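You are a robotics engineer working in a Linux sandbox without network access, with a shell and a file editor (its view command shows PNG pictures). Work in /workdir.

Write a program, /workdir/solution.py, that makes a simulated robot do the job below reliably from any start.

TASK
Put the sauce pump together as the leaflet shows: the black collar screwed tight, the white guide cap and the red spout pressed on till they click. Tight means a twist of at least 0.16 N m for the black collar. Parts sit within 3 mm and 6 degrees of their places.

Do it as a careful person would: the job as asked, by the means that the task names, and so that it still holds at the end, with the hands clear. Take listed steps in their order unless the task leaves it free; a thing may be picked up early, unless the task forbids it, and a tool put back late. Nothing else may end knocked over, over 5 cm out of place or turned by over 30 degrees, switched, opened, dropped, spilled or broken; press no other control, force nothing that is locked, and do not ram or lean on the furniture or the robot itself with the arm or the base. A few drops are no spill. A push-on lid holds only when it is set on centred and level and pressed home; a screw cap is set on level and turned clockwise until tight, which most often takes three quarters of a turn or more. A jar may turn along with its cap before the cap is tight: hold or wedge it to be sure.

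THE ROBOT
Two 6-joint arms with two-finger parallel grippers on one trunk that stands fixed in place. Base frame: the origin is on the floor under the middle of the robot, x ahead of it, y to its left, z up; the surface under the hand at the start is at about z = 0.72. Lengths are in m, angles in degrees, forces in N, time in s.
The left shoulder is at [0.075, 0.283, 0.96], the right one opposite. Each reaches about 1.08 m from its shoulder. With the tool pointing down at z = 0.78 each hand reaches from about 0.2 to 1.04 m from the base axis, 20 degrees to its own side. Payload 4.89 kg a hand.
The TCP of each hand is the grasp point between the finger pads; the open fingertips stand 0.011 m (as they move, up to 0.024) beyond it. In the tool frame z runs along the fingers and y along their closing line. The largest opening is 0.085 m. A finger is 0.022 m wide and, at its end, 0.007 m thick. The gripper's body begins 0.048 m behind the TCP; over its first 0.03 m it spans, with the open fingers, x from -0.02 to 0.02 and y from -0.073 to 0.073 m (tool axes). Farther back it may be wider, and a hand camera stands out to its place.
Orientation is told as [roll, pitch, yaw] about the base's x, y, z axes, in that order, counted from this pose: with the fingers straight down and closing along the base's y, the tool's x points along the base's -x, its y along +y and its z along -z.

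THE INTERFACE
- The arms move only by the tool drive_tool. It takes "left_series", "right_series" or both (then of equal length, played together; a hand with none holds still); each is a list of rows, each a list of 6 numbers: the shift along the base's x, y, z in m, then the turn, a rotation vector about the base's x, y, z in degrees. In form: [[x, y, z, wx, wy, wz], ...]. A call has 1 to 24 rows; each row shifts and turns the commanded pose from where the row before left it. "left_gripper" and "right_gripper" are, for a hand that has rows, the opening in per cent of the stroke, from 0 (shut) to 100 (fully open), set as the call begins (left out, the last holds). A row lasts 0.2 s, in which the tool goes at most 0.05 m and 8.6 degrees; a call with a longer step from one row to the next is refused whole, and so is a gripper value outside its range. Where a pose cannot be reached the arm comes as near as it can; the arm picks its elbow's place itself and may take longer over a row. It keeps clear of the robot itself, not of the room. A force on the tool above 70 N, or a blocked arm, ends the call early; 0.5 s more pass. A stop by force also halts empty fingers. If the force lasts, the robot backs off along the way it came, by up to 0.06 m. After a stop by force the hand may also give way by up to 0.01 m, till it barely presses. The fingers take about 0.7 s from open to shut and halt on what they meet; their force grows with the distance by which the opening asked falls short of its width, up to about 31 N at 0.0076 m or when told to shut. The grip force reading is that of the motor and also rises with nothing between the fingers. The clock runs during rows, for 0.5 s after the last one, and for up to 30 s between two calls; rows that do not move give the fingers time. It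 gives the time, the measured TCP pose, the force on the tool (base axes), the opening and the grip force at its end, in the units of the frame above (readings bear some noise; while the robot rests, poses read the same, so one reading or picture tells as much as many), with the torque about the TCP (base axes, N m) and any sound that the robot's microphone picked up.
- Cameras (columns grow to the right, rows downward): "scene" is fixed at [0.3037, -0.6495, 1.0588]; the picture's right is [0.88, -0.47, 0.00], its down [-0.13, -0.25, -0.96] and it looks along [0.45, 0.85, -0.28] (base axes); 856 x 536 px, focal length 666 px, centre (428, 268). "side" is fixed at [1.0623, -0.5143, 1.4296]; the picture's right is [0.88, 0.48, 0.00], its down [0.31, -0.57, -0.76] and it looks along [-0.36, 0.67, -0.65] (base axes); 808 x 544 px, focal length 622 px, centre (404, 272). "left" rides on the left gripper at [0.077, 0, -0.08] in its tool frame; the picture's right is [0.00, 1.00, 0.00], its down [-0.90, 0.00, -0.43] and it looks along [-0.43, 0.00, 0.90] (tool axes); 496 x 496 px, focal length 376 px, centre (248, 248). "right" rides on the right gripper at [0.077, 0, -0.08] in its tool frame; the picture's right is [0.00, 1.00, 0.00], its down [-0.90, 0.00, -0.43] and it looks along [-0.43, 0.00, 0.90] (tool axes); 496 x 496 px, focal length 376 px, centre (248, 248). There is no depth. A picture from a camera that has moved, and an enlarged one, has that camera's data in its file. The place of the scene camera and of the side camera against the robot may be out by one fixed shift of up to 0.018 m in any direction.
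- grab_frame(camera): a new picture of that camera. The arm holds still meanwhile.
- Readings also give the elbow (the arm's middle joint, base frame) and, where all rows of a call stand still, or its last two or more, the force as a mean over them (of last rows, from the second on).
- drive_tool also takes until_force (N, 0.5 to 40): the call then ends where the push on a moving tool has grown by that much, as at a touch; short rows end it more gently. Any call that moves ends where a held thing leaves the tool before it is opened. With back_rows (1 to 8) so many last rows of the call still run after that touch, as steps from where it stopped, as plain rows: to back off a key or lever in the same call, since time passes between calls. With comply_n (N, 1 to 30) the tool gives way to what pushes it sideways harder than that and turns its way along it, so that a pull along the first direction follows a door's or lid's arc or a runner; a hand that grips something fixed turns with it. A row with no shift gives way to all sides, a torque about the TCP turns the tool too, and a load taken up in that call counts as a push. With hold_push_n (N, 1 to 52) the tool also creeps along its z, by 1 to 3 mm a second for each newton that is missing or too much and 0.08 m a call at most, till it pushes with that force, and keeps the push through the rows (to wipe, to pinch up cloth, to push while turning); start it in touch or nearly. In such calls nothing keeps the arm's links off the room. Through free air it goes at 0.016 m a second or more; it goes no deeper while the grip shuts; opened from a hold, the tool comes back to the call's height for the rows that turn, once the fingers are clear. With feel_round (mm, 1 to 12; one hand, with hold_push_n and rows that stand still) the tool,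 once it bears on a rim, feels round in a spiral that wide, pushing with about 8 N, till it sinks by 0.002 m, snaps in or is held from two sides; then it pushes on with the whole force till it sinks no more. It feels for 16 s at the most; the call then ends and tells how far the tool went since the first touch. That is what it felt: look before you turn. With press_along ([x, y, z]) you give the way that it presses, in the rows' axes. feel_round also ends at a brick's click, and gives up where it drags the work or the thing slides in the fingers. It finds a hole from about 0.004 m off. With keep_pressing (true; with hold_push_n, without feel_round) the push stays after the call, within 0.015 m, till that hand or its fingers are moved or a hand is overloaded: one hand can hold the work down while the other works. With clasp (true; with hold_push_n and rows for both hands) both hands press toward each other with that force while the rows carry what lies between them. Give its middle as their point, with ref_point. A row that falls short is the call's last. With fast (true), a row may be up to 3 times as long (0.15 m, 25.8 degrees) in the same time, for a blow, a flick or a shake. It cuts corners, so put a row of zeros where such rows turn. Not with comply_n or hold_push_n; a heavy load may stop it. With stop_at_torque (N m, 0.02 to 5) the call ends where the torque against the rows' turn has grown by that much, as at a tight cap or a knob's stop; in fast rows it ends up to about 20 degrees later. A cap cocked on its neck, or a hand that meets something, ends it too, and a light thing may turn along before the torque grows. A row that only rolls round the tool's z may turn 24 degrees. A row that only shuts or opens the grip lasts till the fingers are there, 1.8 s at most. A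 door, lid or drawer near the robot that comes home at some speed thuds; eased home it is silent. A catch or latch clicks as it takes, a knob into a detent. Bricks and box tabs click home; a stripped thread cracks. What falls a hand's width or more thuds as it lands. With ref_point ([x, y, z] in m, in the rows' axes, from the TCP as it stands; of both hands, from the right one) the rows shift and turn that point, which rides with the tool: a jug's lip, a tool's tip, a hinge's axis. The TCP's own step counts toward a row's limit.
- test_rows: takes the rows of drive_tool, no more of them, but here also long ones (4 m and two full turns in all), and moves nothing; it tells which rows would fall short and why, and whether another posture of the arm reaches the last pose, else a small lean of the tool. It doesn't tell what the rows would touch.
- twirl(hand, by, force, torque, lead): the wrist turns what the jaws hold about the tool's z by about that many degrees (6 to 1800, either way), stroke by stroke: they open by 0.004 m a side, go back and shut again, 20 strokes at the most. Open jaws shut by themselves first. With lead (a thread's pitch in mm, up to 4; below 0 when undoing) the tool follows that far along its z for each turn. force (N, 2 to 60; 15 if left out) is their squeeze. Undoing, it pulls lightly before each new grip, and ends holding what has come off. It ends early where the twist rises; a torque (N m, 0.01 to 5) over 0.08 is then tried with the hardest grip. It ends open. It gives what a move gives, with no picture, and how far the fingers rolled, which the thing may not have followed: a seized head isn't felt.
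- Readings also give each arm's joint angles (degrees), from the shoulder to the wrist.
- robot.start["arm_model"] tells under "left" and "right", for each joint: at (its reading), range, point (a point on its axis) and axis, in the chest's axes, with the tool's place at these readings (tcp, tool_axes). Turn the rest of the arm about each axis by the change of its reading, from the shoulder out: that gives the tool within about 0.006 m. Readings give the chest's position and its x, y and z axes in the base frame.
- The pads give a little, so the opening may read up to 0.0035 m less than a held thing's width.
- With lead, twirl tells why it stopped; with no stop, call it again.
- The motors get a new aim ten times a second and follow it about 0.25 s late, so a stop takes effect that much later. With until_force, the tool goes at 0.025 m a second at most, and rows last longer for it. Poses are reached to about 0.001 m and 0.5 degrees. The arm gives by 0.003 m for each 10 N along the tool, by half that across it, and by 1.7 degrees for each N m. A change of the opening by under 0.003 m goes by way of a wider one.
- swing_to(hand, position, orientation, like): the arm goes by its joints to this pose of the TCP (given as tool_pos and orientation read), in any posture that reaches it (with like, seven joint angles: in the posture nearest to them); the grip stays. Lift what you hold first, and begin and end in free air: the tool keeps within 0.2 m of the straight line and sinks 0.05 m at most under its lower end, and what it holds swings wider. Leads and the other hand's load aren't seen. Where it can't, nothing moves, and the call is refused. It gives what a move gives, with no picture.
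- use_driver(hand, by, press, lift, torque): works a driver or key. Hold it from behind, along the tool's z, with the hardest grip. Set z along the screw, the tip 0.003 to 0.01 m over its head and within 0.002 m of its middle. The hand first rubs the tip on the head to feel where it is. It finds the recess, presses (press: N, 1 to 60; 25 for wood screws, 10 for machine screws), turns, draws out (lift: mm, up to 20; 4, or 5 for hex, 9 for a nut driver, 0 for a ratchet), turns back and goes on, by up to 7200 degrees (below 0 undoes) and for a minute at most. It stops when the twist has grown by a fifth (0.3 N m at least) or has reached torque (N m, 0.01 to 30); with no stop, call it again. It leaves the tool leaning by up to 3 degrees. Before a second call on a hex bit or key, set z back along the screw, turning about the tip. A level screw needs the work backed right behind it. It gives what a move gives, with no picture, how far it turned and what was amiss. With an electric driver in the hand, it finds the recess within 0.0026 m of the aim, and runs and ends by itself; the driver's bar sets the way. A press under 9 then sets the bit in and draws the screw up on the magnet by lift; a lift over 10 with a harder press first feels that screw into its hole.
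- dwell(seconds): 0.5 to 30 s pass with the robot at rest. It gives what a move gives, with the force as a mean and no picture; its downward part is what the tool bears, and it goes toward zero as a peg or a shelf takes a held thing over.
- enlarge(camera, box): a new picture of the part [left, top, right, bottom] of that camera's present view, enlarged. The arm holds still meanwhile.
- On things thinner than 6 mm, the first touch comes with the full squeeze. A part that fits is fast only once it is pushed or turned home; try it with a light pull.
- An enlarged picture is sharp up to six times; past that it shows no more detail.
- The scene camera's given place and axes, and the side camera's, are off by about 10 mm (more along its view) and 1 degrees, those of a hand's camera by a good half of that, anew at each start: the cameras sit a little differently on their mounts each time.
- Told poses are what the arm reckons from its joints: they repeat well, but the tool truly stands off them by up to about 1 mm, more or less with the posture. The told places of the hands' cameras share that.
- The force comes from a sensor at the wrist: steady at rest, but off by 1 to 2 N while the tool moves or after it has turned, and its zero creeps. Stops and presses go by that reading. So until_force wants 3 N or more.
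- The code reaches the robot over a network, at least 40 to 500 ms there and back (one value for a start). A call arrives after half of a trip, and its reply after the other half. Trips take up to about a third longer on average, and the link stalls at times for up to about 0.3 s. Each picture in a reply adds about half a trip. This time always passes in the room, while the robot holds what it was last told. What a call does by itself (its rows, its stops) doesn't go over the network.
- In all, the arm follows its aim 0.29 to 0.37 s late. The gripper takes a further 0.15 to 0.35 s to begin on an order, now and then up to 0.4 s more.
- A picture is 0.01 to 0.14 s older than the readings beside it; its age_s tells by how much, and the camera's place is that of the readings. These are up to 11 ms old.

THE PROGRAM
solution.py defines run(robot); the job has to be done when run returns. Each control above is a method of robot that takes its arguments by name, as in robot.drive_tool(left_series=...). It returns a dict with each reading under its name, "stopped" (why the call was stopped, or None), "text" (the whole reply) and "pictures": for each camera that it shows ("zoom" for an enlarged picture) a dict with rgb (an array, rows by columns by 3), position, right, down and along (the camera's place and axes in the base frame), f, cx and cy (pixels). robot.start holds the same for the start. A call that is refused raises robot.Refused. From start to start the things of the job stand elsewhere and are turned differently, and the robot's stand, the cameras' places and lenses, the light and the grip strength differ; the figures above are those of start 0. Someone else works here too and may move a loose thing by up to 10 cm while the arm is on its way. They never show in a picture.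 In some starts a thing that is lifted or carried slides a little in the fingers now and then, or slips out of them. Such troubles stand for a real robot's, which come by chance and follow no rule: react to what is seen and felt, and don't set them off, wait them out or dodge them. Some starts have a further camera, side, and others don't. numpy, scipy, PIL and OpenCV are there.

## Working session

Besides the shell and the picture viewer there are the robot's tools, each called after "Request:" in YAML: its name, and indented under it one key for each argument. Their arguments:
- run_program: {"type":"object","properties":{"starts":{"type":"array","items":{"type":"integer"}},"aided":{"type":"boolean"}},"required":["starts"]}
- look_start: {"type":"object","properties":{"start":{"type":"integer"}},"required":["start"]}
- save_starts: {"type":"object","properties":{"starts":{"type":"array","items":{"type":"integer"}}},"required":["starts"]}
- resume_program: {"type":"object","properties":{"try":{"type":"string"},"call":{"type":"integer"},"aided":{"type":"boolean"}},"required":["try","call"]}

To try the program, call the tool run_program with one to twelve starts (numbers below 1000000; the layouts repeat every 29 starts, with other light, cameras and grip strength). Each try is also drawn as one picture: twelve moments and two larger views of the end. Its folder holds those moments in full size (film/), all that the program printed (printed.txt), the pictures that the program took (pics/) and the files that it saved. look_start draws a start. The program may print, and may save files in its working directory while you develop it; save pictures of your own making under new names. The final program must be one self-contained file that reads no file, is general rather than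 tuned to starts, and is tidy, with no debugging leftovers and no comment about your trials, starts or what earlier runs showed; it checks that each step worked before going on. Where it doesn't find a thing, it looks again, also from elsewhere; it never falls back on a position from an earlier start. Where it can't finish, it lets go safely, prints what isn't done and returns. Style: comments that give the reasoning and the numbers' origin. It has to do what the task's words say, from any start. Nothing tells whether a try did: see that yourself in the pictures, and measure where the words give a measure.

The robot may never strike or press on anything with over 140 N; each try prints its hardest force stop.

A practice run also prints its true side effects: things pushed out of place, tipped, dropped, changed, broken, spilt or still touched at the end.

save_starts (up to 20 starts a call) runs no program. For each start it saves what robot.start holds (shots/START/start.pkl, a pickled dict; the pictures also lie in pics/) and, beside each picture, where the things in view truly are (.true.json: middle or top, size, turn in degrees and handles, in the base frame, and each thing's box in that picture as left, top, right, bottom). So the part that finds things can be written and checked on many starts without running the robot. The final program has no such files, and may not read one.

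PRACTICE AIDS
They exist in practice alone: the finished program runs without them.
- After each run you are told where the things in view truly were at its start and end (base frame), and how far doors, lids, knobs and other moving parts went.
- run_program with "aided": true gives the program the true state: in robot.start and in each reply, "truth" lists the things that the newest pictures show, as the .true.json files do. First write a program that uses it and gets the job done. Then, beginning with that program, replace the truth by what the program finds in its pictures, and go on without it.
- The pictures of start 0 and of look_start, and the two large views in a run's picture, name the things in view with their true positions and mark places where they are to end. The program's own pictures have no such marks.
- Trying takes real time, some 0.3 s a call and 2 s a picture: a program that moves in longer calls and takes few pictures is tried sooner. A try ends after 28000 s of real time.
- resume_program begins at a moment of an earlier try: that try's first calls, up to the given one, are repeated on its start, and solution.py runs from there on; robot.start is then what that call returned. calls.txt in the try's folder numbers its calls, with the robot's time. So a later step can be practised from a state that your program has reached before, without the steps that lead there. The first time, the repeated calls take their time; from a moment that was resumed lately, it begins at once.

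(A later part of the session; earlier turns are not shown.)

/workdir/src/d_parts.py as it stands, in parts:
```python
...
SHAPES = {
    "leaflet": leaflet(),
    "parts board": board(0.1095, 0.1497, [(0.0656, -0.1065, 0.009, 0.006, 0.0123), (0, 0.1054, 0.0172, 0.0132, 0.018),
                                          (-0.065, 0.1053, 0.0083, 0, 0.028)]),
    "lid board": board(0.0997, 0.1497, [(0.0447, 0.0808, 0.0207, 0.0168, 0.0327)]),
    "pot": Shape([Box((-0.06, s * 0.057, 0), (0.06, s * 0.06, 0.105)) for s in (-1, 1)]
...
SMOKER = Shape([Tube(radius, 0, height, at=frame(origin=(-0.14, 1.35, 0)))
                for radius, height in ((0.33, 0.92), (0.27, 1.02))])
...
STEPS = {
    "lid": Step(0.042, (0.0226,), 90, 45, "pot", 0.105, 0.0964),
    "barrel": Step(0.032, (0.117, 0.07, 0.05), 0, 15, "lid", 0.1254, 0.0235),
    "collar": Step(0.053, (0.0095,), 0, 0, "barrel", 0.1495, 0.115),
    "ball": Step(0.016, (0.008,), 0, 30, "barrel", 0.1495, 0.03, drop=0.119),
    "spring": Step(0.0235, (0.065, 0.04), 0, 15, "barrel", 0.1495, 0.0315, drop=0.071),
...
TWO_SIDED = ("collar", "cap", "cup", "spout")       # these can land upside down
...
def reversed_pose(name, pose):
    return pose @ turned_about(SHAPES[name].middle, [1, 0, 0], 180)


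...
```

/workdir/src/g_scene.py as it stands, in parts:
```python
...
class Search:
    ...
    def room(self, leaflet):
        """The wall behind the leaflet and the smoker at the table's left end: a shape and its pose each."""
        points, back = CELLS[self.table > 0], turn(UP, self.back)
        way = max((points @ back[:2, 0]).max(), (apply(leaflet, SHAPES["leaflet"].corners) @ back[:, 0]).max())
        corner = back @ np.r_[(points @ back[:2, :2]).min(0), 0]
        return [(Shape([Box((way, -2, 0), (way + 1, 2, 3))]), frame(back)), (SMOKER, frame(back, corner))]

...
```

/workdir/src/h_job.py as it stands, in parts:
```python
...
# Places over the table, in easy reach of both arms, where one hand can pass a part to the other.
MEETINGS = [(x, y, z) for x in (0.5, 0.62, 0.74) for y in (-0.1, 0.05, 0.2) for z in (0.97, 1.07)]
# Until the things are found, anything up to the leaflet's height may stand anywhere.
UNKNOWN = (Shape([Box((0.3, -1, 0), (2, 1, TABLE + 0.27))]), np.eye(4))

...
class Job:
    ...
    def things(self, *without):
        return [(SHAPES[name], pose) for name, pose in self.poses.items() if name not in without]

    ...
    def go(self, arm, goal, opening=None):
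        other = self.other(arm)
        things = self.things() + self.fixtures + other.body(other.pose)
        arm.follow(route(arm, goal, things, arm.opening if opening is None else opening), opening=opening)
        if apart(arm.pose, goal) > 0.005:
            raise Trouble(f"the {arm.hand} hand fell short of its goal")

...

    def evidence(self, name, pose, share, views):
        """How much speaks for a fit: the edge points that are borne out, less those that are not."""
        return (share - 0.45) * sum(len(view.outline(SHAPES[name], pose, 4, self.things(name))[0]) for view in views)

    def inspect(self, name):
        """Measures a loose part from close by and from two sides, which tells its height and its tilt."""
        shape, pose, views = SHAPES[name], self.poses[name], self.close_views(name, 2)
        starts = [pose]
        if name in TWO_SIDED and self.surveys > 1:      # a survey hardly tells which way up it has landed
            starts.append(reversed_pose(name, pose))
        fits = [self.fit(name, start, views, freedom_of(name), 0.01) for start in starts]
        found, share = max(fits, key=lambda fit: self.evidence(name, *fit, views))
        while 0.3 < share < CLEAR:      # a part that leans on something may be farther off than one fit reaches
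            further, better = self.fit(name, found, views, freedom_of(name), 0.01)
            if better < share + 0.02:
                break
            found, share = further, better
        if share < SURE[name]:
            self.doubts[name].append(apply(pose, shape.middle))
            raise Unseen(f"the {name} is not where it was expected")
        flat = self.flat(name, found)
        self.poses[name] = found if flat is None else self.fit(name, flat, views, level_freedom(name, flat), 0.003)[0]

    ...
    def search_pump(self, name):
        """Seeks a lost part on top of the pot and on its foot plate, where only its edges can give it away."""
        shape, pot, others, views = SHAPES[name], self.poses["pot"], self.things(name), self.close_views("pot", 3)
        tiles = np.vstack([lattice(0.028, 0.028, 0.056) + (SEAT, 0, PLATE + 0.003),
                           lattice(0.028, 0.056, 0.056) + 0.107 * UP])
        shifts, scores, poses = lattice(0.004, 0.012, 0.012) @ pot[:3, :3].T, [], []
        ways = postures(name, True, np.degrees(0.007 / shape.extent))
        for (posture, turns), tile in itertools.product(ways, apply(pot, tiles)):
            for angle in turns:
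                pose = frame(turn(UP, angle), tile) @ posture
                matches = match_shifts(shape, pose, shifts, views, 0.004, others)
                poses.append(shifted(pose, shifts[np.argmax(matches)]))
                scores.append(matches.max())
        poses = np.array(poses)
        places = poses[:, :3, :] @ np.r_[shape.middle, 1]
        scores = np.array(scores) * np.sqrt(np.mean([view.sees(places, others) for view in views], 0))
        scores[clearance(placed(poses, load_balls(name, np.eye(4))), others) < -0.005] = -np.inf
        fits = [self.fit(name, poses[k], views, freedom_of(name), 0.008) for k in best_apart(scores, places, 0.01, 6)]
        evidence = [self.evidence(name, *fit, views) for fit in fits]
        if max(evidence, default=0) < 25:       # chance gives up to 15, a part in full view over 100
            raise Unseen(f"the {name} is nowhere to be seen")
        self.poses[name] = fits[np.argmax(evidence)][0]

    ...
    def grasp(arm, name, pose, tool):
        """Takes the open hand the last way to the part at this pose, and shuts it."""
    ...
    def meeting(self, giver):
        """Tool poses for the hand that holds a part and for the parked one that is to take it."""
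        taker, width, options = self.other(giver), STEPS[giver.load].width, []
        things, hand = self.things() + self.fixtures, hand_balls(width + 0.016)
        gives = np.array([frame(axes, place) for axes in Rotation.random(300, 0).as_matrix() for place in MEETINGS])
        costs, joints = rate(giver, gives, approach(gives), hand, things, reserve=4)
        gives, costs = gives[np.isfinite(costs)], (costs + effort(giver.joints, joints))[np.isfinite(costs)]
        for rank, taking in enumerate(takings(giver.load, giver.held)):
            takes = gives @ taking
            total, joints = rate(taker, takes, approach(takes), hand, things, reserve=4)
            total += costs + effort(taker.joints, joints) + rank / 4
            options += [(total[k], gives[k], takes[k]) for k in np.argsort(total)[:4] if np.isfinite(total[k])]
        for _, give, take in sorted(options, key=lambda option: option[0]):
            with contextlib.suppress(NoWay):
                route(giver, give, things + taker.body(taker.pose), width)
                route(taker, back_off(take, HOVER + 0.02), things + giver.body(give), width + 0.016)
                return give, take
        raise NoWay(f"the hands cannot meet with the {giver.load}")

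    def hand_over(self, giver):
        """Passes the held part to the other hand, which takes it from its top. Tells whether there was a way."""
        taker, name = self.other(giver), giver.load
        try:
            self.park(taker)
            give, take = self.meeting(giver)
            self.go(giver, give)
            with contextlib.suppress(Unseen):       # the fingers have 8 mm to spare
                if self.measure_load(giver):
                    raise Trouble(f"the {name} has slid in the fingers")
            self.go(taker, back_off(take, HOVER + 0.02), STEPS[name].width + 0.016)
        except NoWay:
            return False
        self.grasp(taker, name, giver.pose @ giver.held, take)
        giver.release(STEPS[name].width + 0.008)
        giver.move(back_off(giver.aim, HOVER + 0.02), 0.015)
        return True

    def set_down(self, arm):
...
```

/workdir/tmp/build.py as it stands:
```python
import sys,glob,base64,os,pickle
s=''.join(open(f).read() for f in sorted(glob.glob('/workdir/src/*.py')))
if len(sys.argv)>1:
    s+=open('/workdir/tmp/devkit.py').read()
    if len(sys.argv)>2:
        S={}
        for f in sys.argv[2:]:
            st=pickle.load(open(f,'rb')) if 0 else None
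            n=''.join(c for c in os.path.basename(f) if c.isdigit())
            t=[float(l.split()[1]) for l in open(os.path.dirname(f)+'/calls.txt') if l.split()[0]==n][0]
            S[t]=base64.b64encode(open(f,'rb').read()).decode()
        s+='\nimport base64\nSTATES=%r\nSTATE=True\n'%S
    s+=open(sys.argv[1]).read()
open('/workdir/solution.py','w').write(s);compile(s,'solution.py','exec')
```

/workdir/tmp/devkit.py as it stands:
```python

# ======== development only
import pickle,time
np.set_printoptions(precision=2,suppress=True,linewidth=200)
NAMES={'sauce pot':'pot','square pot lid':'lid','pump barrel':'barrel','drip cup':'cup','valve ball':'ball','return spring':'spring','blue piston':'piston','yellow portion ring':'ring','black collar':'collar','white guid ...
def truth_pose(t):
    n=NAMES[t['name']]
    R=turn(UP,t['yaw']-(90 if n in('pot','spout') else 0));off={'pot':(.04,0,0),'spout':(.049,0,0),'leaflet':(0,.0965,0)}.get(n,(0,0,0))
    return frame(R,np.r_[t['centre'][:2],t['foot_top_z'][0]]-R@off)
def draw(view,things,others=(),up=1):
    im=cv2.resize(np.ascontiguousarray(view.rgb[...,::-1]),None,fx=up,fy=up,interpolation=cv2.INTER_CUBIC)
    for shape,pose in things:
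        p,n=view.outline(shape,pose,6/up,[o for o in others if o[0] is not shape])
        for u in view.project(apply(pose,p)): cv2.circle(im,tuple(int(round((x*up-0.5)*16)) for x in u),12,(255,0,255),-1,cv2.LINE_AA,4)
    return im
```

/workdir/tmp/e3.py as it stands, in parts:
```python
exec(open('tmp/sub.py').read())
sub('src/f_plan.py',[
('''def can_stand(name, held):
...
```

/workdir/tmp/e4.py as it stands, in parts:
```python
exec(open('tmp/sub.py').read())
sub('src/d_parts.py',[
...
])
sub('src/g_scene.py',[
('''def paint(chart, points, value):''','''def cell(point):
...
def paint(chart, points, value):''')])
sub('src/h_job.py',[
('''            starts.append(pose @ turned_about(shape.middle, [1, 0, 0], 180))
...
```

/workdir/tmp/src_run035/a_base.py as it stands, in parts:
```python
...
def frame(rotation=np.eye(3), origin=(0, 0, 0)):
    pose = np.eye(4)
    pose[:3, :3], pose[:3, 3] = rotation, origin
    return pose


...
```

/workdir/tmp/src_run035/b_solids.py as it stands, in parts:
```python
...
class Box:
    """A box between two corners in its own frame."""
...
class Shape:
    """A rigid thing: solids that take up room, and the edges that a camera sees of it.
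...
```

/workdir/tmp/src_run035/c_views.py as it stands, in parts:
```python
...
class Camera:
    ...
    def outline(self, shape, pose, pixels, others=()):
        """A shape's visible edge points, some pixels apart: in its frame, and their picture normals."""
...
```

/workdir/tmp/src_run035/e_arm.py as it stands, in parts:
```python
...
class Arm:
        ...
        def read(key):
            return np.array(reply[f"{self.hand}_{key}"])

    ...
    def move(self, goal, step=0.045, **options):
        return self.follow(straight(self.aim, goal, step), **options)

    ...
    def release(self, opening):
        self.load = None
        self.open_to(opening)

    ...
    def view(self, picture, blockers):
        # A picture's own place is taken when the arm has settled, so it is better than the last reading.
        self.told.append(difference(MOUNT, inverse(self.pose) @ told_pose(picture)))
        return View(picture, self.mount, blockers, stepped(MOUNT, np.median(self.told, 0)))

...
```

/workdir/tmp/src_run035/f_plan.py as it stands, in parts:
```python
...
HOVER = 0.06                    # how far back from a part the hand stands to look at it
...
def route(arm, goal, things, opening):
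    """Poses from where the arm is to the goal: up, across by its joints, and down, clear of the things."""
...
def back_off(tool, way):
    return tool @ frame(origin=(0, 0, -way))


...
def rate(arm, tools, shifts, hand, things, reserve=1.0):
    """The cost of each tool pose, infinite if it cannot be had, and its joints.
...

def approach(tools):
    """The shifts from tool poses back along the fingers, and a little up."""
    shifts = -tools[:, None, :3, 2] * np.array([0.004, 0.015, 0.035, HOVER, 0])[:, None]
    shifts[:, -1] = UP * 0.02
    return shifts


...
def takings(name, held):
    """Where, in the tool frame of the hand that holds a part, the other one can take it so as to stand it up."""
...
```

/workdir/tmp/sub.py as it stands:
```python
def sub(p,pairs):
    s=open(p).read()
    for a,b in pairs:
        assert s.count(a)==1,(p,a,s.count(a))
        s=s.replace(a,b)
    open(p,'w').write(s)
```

```bash
cd /workdir && export OMP_NUM_THREADS=1 OPENBLAS_NUM_THREADS=1; cp -r src tmp/src_run036; cat > tmp/e10.py <<'EOF'
exec(open('tmp/sub.py').read())
sub('src/g_scene.py',[
('''        """The wall behind the leaflet and the smoker at the table's left end: a shape and its pose each."""''',
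 '''        """The wall behind the leaflet, with 2 cm to spare, and the smoker: a shape and its pose each."""'''),
('''        return [(Shape([Box((way, -2, 0), (way + 1, 2, 3))]), frame(back)), (SMOKER, frame(back, corner))]''',
 '''        return [(Shape([Box((way - 0.02, -2, 0), (way + 1, 2, 3))]), frame(back)), (SMOKER, frame(back, corner))]'''),
])
sub('src/f_plan.py',[
('''def approach(tools):
    """The shifts from tool poses back along the fingers, and a little up."""
    shifts = -tools[:, None, :3, 2] * np.array([0.004, 0.015, 0.035, HOVER, 0])[:, None]''',
'''def approach(tools, way=HOVER):
    """The shifts from tool poses this far back along the fingers, and a little up."""
    shifts = -tools[:, None, :3, 2] * np.array([0.004, 0.015, 0.035, way, 0])[:, None]'''),
])
sub('src/h_job.py',[
('''MEETINGS = [(x, y, z) for x in (0.5, 0.62, 0.74) for y in (-0.1, 0.05, 0.2) for z in (0.97, 1.07)]
''','''MEETINGS = [(x, y, z) for x in (0.5, 0.62, 0.74) for y in (-0.1, 0.05, 0.2) for z in (0.97, 1.07)]
STAND_OFF = 0.08    # from this far back a hand is clear of the other one
'''),
('''    def evidence(self, name, pose, share, views):
        """How much speaks for a fit: the edge points that are borne out, less those that are not."""
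        return (share - 0.45) * sum(len(view.outline(SHAPES[name], pose, 4, self.things(name))[0]) for view in views)
''','''    def evidence(self, name, pose, share, views, chance):
        """How much speaks for a fit: the edge points that are borne out beyond the share that chance gives."""
        return (share - chance) * sum(len(view.outline(SHAPES[name], pose, 4, self.things(name))[0]) for view in views)
'''),
('''        if name in TWO_SIDED and self.surveys > 1:      # a survey hardly tells which way up it has landed
            starts.append(reversed_pose(name, pose))
''','''        # A survey hardly tells which way up a part has landed; one that has not been handled stands as it stood.
        if name in TWO_SIDED and self.surveys > 1 and (name in self.origins or pose[2, 2] < -0.5):
            starts.append(reversed_pose(name, pose))
'''),
('''key=lambda fit: self.evidence(name, *fit, views))''','''key=lambda fit: self.evidence(name, *fit, views, 0.35))'''),
('''        evidence = [self.evidence(name, *fit, views) for fit in fits]
''','''        evidence = [self.evidence(name, *fit, views, 0.45) for fit in fits]     # the pump is rich in edges
'''),
('''        costs, joints = rate(giver, gives, approach(gives), hand, things, reserve=4)
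''','''        costs, joints = rate(giver, gives, approach(gives, STAND_OFF), hand, things, reserve=4)
'''),
('''        gives = np.array([frame(axes, place) for axes in Rotation.random(300, 0).as_matrix() for place in MEETINGS])
''','''        failures = len(self.mishaps[giver.load])        # each one brings other postures and the next pair of grips
        gives = np.array([frame(axes, at) for axes in Rotation.random(300, failures).as_matrix() for at in MEETINGS])
'''),
('''        for rank, taking in enumerate(takings(giver.load, giver.held)):
''','''        for rank, taking in enumerate(takings(giver.load, giver.held)[2 * failures:]):
'''),
('''rate(taker, takes, approach(takes), hand''','''rate(taker, takes, approach(takes, STAND_OFF), hand'''),
('''route(taker, back_off(take, HOVER + 0.02), things''','''route(taker, back_off(take, STAND_OFF), things'''),
('''            self.go(taker, back_off(take, HOVER + 0.02), STEPS[name].width + 0.016)
''','''            self.mishaps[name].append(take)         # unless it goes well
            self.go(taker, back_off(take, STAND_OFF), STEPS[name].width + 0.016)
'''),
('''        self.grasp(taker, name, giver.pose @ giver.held, take)
        giver.release(STEPS[name].width + 0.008)
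        giver.move(back_off(giver.aim, HOVER + 0.02), 0.015)
''','''        self.grasp(taker, name, giver.pose @ giver.held, take)
        self.mishaps[name] = []
        giver.release(STEPS[name].width + 0.008)
        giver.move(back_off(giver.aim, STAND_OFF), 0.015)
'''),
])
EOF
python3 tmp/e10.py; awk 'length>120' src/*.py; (python3 tmp/tp.py 0 1 2 3 4 5 6 7 8 9 > tmp/tp_d0.txt 2>&1 &) ; python3 tmp/tp.py 10 11 12 13 14 15 16 17 18 19 > tmp/tp_d1.txt 2>&1; sleep 45; cat tmp/tp_d0.txt tmp/tp_d1.txt > tmp/tp_d.txt; diff <(sed 's/ [0-9]*s$//' tmp/tp_c.txt) <(sed 's/ [0-9]*s$//' tmp/tp_d.txt)
```

```text
3c3
< 2 lid:l0/1 barr:l45/7 l0/1 coll:l0/1 ball:l15/5 spri:r60/9 l0/0 pist:l0/0 cap:l0/2 ring:l0/2 cup:l15/2 spou:r0/2  1618
---
> 2 lid:l0/1 barr:l45/7 l0/1 coll:l0/1 ball:l15/5 spri:l45/8 l0/0 pist:l0/0 cap:l0/2 ring:l0/1 cup:l15/2 spou:r0/2  1534
15c15
< 14 lid:l0/1 barr:l0/1 coll:l0/1 ball:l0/2 spri:l60/9 l0/0 pist:l120/15 HO(5s) l0/0 cap:l0/2 ring:l0/2 cup:l15/4 l0/1 spou:l0/1  1594
---
> 14 lid:l0/1 barr:l0/1 coll:l0/1 ball:l0/2 spri:l30/7 l0/0 pist:l120/15 HO(4s) l0/0 cap:l0/2 ring:l0/2 cup:l15/4 l0/1 spou:l0/1  1595
```

```bash
cd /workdir && ls runs/036_start97/state_spout*; python3 tmp/build.py tmp/devrun.py runs/036_start97/state_spout585.pkl
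```

```text
runs/036_start97/state_spout444.pkl
runs/036_start97/state_spout483.pkl
runs/036_start97/state_spout517.pkl
runs/036_start97/state_spout549.pkl
runs/036_start97/state_spout585.pkl
```

Request:
resume_program:
  try: "036_start97"
  call: 585
  aided: true

```text
start 97: the program ran to its end; ended at 1777 s after 93 calls; force stops 0; side effects: none; picture: runs/037_start97/film.png
truly, at the start (base frame, m): sauce pot middle [0.708, 0.157, 0.772], turned 145.0 degrees; square pot lid middle [0.96, 0.323, 0.742], turned -133.0 degrees; pump barrel middle [0.905, 0.42, 0.791], turned -69.0 degrees; drip cup middle [1.072, 0.209, 0.735], turned 74.0 degrees; valve ball middle [0.481, 0.115, 0.736], turned 54.0 degrees; return spring middle [0.585, -0.005, 0.77], turned 59.0 degrees; blue piston middle [0.91, 0.088, 0.761], turned -4.0 degrees; yellow portion ring middle [0.464, -0.167, 0.727], turned -78.0 degrees; black collar middle [0.537, 0.045, 0.737], turned 90.0 degrees; white guide cap middle [0.337, -0.005, 0.726], turned -48.0 degrees; red spout middle [0.721, -0.118, 0.733], turned 132.0 degrees; pump parts board middle [0.541, -0.025, 0.734], turned -135.0 degrees; pot lid board middle [0.88, 0.315, 0.736], turned -135.0 degrees
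truly, at the end (base frame, m): sauce pot middle [0.709, 0.156, 0.772], turned 144.0 degrees; square pot lid middle [0.685, 0.124, 0.831], turned -126.0 degrees; pump barrel middle [0.685, 0.123, 0.807], turned -129.0 degrees; drip cup middle [0.75, 0.212, 0.745], turned 14.0 degrees; valve ball middle [0.685, 0.123, 0.758], turned 104.0 degrees; return spring middle [0.684, 0.124, 0.794], turned 57.0 degrees; blue piston middle [0.684, 0.123, 0.878], turned -60.0 degrees; yellow portion ring middle [0.685, 0.123, 0.882], turned 59.0 degrees; black collar middle [0.685, 0.124, 0.844], turned 159.0 degrees; white guide cap middle [0.685, 0.123, 0.869], turned 27.0 degrees; red spout middle [0.713, 0.163, 0.921], turned 144.0 degrees
#609 t1620 spout: the fingers missed the spout
#613 t1629 spout: the spout has slid in the fingers
#617 t1634 spout: the spout has slid in the fingers
#678 t1777 The pump is put together.
```

```bash
cd /workdir; grep -v "drive . [0-9]* {'._gripper': 100.0}" runs/037_start97/log.txt | cut -c1-200 | sed -n 14,62p; python3 tmp/build.py; wc -l solution.py; awk 'length>120' solution.py | wc -l; grep -n -i "truth\|open(\|pickle\|debug\|start [0-9]\|layout\|trial" solution.py
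```

```text
#596 t1593 FIT f006 pick spout share 0.43 moved [ 0.6  0.5 -0.2 -0.   0.1 -0.6] at [806.8 250.  743.4] ERR [-0.3  0.6 -0.7] tilt 94 true 132 yaw -7.8 0.3s
#597 t1594     drive l 1  [0.8306, 0.2761, 0.7939] F [2.5, -1.1, -1.1] T [0.14, 0.39, -0.25] o 0.0543 
#598 t1597     drive l 10 {'until_force': 5} [0.809, 0.2541, 0.7603] F [-0.2, -0.5, -0.3] T [0.03, 0.0, 0.0] o 0.0543 
#599 t1599     drive l 1 {'left_gripper': 35.3} [0.809, 0.254, 0.7592] F [0.2, 0.2, 0.0] T [-0.02, 0.02, 0.02] o 0.0385 
#600 t1601     drive l 3  [0.8095, 0.2544, 0.7798] F [0.5, 0.2, -0.4] T [-0.01, 0.04, -0.03] o 0.0385 
#601 t1607     drive l 13  [0.6201, 0.0502, 1.0704] F [1.1, -0.7, -0.8] T [0.03, 0.11, -0.18] o 0.0385 
#602 t1607 FIT f007 measure_load spout share 0.48 moved [-0.2  0.9  1.3  1.7  0.8  1.1] at [ 613.    43.4 1059. ] ERR [ 0.3  0.4 -0.8] tilt 70 true 107 yaw -41.8 0.3s
#603 t1607 FIT f008 measure_load spout share 0.51 moved [ 4.5  2.1  9.2 11.8 -4.2 -5.3] at [ 617.7   44.7 1066.8] ERR [1.1 1.3 1.4] tilt 81 true 107 yaw -44.8 0.3s
#604 t1612     drive r 15 {'right_gripper': 63.5} [0.5491, -0.0329, 1.0948] F [0.8, -6.0, 1.7] T [0.2, 0.21, 0.52] o 0.0541 
#605 t1613     drive r 1  [0.5709, -0.0085, 1.0825] F [-0.2, -6.3, 2.3] T [0.14, 0.21, 0.45] o 0.0543 
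#606 t1616     drive r 10 {'until_force': 5} [0.5974, 0.024, 1.0665] F [0.0, 0.4, -0.2] T [0.01, 0.0, -0.04] o 0.0541 
#607 t1617     drive r 1 {'right_gripper': 35.3} [0.5974, 0.0238, 1.0667] F [0.2, 0.1, 0.6] T [0.02, -0.03, 0.01] o 0.0432 
#608 t1619     drive r 1 {'right_gripper': 63.6} [0.5973, 0.0238, 1.0658] F [0.2, 0.0, 0.0] T [-0.01, 0.0, 0.01] o 0.0543 
#609 t1620     drive r 2  [0.5618, -0.02, 1.0862] F [0.4, 0.8, -0.4] T [0.0, 0.01, -0.05] o 0.0543 
#609 t1620 PRINT spout: the fingers missed the spout
#610 t1624     drive r 16  [0.42, -0.4206, 1.1] F [-1.2, 5.4, -0.8] T [-0.79, -0.2, 0.06] o 0.0543 
#611 t1629     drive l 8  [0.5002, 0.2006, 0.9693] F [2.5, -0.7, -1.8] T [-0.12, 0.06, -0.38] o 0.0385 
#612 t1629 FIT f009 measure_load spout share 0.48 moved [-0.1 -0.   0.6 -0.9  0.5  0.4] at [494.9 187.5 964.4] ERR [ 0.5  0.5 -0.4] tilt 41 true 80 yaw 35.3 0.3s
#613 t1629 FIT f010 measure_load spout share 0.58 moved [ 2.4  9.2  9.1 18.8 -9.6 -7.4] at [497.4 196.8 972.8] ERR [-1.9  5.   2.2] tilt 63 true 80 yaw 31.5 0.3s
#613 t1629 PRINT spout: the spout has slid in the fingers
#614 t1631     drive l 3  [0.4998, 0.1998, 1.0004] F [1.9, -0.9, -2.0] T [-0.14, 0.11, -0.31] o 0.0385 
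#615 t1634     drive l 1  [0.4995, 0.1996, 0.9693] F [2.1, -0.1, -1.4] T [-0.05, 0.06, -0.28] o 0.0385 
#616 t1634 FIT f011 measure_load spout share 0.55 moved [ 0.3  1.2  0.6  0.8 -0.5 -0.3] at [497.  197.  973.4] ERR [-2.5  5.   2.6] tilt 64 true 80 yaw 31.2 0.3s
#617 t1634 FIT f012 measure_load spout share 0.91 moved [ -0.6  -7.4  -1.2  12.  -11.2   3.7] at [496.  188.4 971.7] ERR [-0.2 -0.3  0.3] tilt 79 true 80 yaw 37.8 0.3s
#617 t1634 PRINT spout: the spout has slid in the fingers
#618 t1637     drive l 3  [0.5, 0.2, 1.0001] F [2.8, -0.3, -1.3] T [-0.04, 0.08, -0.4] o 0.0385 
#619 t1640     drive l 1  [0.4998, 0.1999, 0.9696] F [1.6, -0.1, -1.8] T [-0.1, 0.11, -0.22] o 0.0385 
#620 t1640 FIT f013 measure_load spout share 0.92 moved [-0.2 -0.3 -0.5  0.1 -0.1  0.2] at [496.1 188.4 971.4] ERR [ 0.  -0.2  0.1] tilt 79 true 80 yaw 38.0 0.3s
#621 t1646     drive r 20 {'right_gripper': 63.5} [0.4494, 0.0943, 0.9927] F [0.9, 0.5, -0.1] T [0.02, 0.05, 0.08] o 0.0543 
#622 t1646     drive r 1  [0.4641, 0.1248, 0.9856] F [0.7, 0.2, -0.2] T [0.02, 0.03, 0.06] o 0.0543 
#623 t1649     drive r 10 {'until_force': 5} [0.4844, 0.1653, 0.9777] F [-0.1, -0.4, 0.0] T [0.01, -0.01, 0.02] o 0.0543 
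#624 t1651     drive r 1 {'right_gripper': 35.3} [0.4844, 0.1649, 0.9772] F [-0.4, -0.7, 0.1] T [-0.12, 0.14, -0.03] o 0.0372 
#625 t1653     drive l 1 {'left_gripper': 54.1} [0.5001, 0.2002, 0.971] F [2.8, -1.1, -1.2] T [-0.07, 0.07, -0.43] o 0.046 
#626 t1655     drive l 6  [0.5277, 0.2755, 0.9653] F [2.2, -1.1, -1.1] T [-0.09, 0.07, -0.34] o 0.046 
#627 t1660     drive l 18  [0.4198, 0.4206, 1.0998] F [-2.4, 0.8, 0.7] T [-0.19, -0.39, 0.02] o 0.046 
#628 t1665     drive r 20  [0.548, 0.0022, 0.7845] F [-2.8, 5.8, -1.0] T [-0.87, -0.42, 0.08] o 0.0372 
#629 t1665 FIT f014 measure_load spout share 0.79 moved [0.2 0.8 0.5 0.1 0.7 0.4] at [548.1   2.9 758.1] ERR [-0.4  0.7 -0. ] tilt 1 true 1 yaw 0.4 0.5s
#630 t1667     drive r 5 {'until_force': 5} [0.5479, 0.002, 0.7608] F [-0.2, 0.3, -0.3] T [-0.03, -0.02, 0.04] o 0.0372 
#631 t1669     drive r 13 {'until_force': 3.5} [0.5474, 0.002, 0.7549] F [0.4, 0.3, -0.1] T [-0.03, 0.05, 0.0] o 0.0372 {'stopped': 'the tool changed by as much as was asked'}
#632 t1671     drive r 1 {'right_gripper': 56.5} [0.5474, 0.002, 0.7549] F [0.1, 0.5, -0.1] T [-0.07, 0.01, 0.0] o 0.0481 
#633 t1672     drive r 4  [0.5472, 0.0018, 0.8155] F [0.4, 0.1, -0.6] T [-0.03, 0.06, -0.02] o 0.0481 
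#633 t1672 SET_DOWN
#633 t1672 SET_DOWN
#634 t1675     drive r 10 {'right_gripper': 100.0} [0.4155, 0.0359, 1.12] F [1.1, 0.1, 0.5] T [0.03, 0.1, -0.04] o 0.0853 
#636 t1678     drive r 9 {'right_gripper': 100.0} [0.5159, -0.1838, 1.1] F [1.6, -0.4, 1.0] T [0.11, 0.17, -0.05] o 0.0853 
#638 t1681     drive r 10 {'right_gripper': 100.0} [0.7964, -0.1434, 1.0998] F [1.2, -0.8, 0.4] T [0.15, 0.15, -0.02] o 0.0853 
#640 t1686     drive r 22 {'right_gripper': 100.0} [0.715, -0.0427, 1.0992] F [-2.2, 3.0, -1.2] T [-0.46, -0.3, -0.13] o 0.0853 
#642 t1692     drive r 24  [0.4522, -0.4078, 1.1113] F [1.1, -0.7, 0.4] T [0.12, 0.15, -0.05] o 0.0853 
#643 t1694     drive r 4  [0.4202, -0.4197, 1.1002] F [1.2, -1.2, 1.0] T [0.22, 0.12, -0.01] o 0.0853 
2202 solution.py
0
1749:            # The fingertips, 22 mm wide, start 7 mm behind the part and pass just over a board's height.
```

```bash
cd /workdir && rm -rf tmp/src_run038; cp -r src tmp/src_run038; cp solution.py tmp/solution_run038.py; md5sum solution.py; tail -5 solution.py
```

```text
0ab6dae036fa1124189dd760d8a18cbe  solution.py
        print("Not fitted: " + ", ".join(missing) if missing else "The pump is put together.")


def run(robot):
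    Job(robot).work()
```

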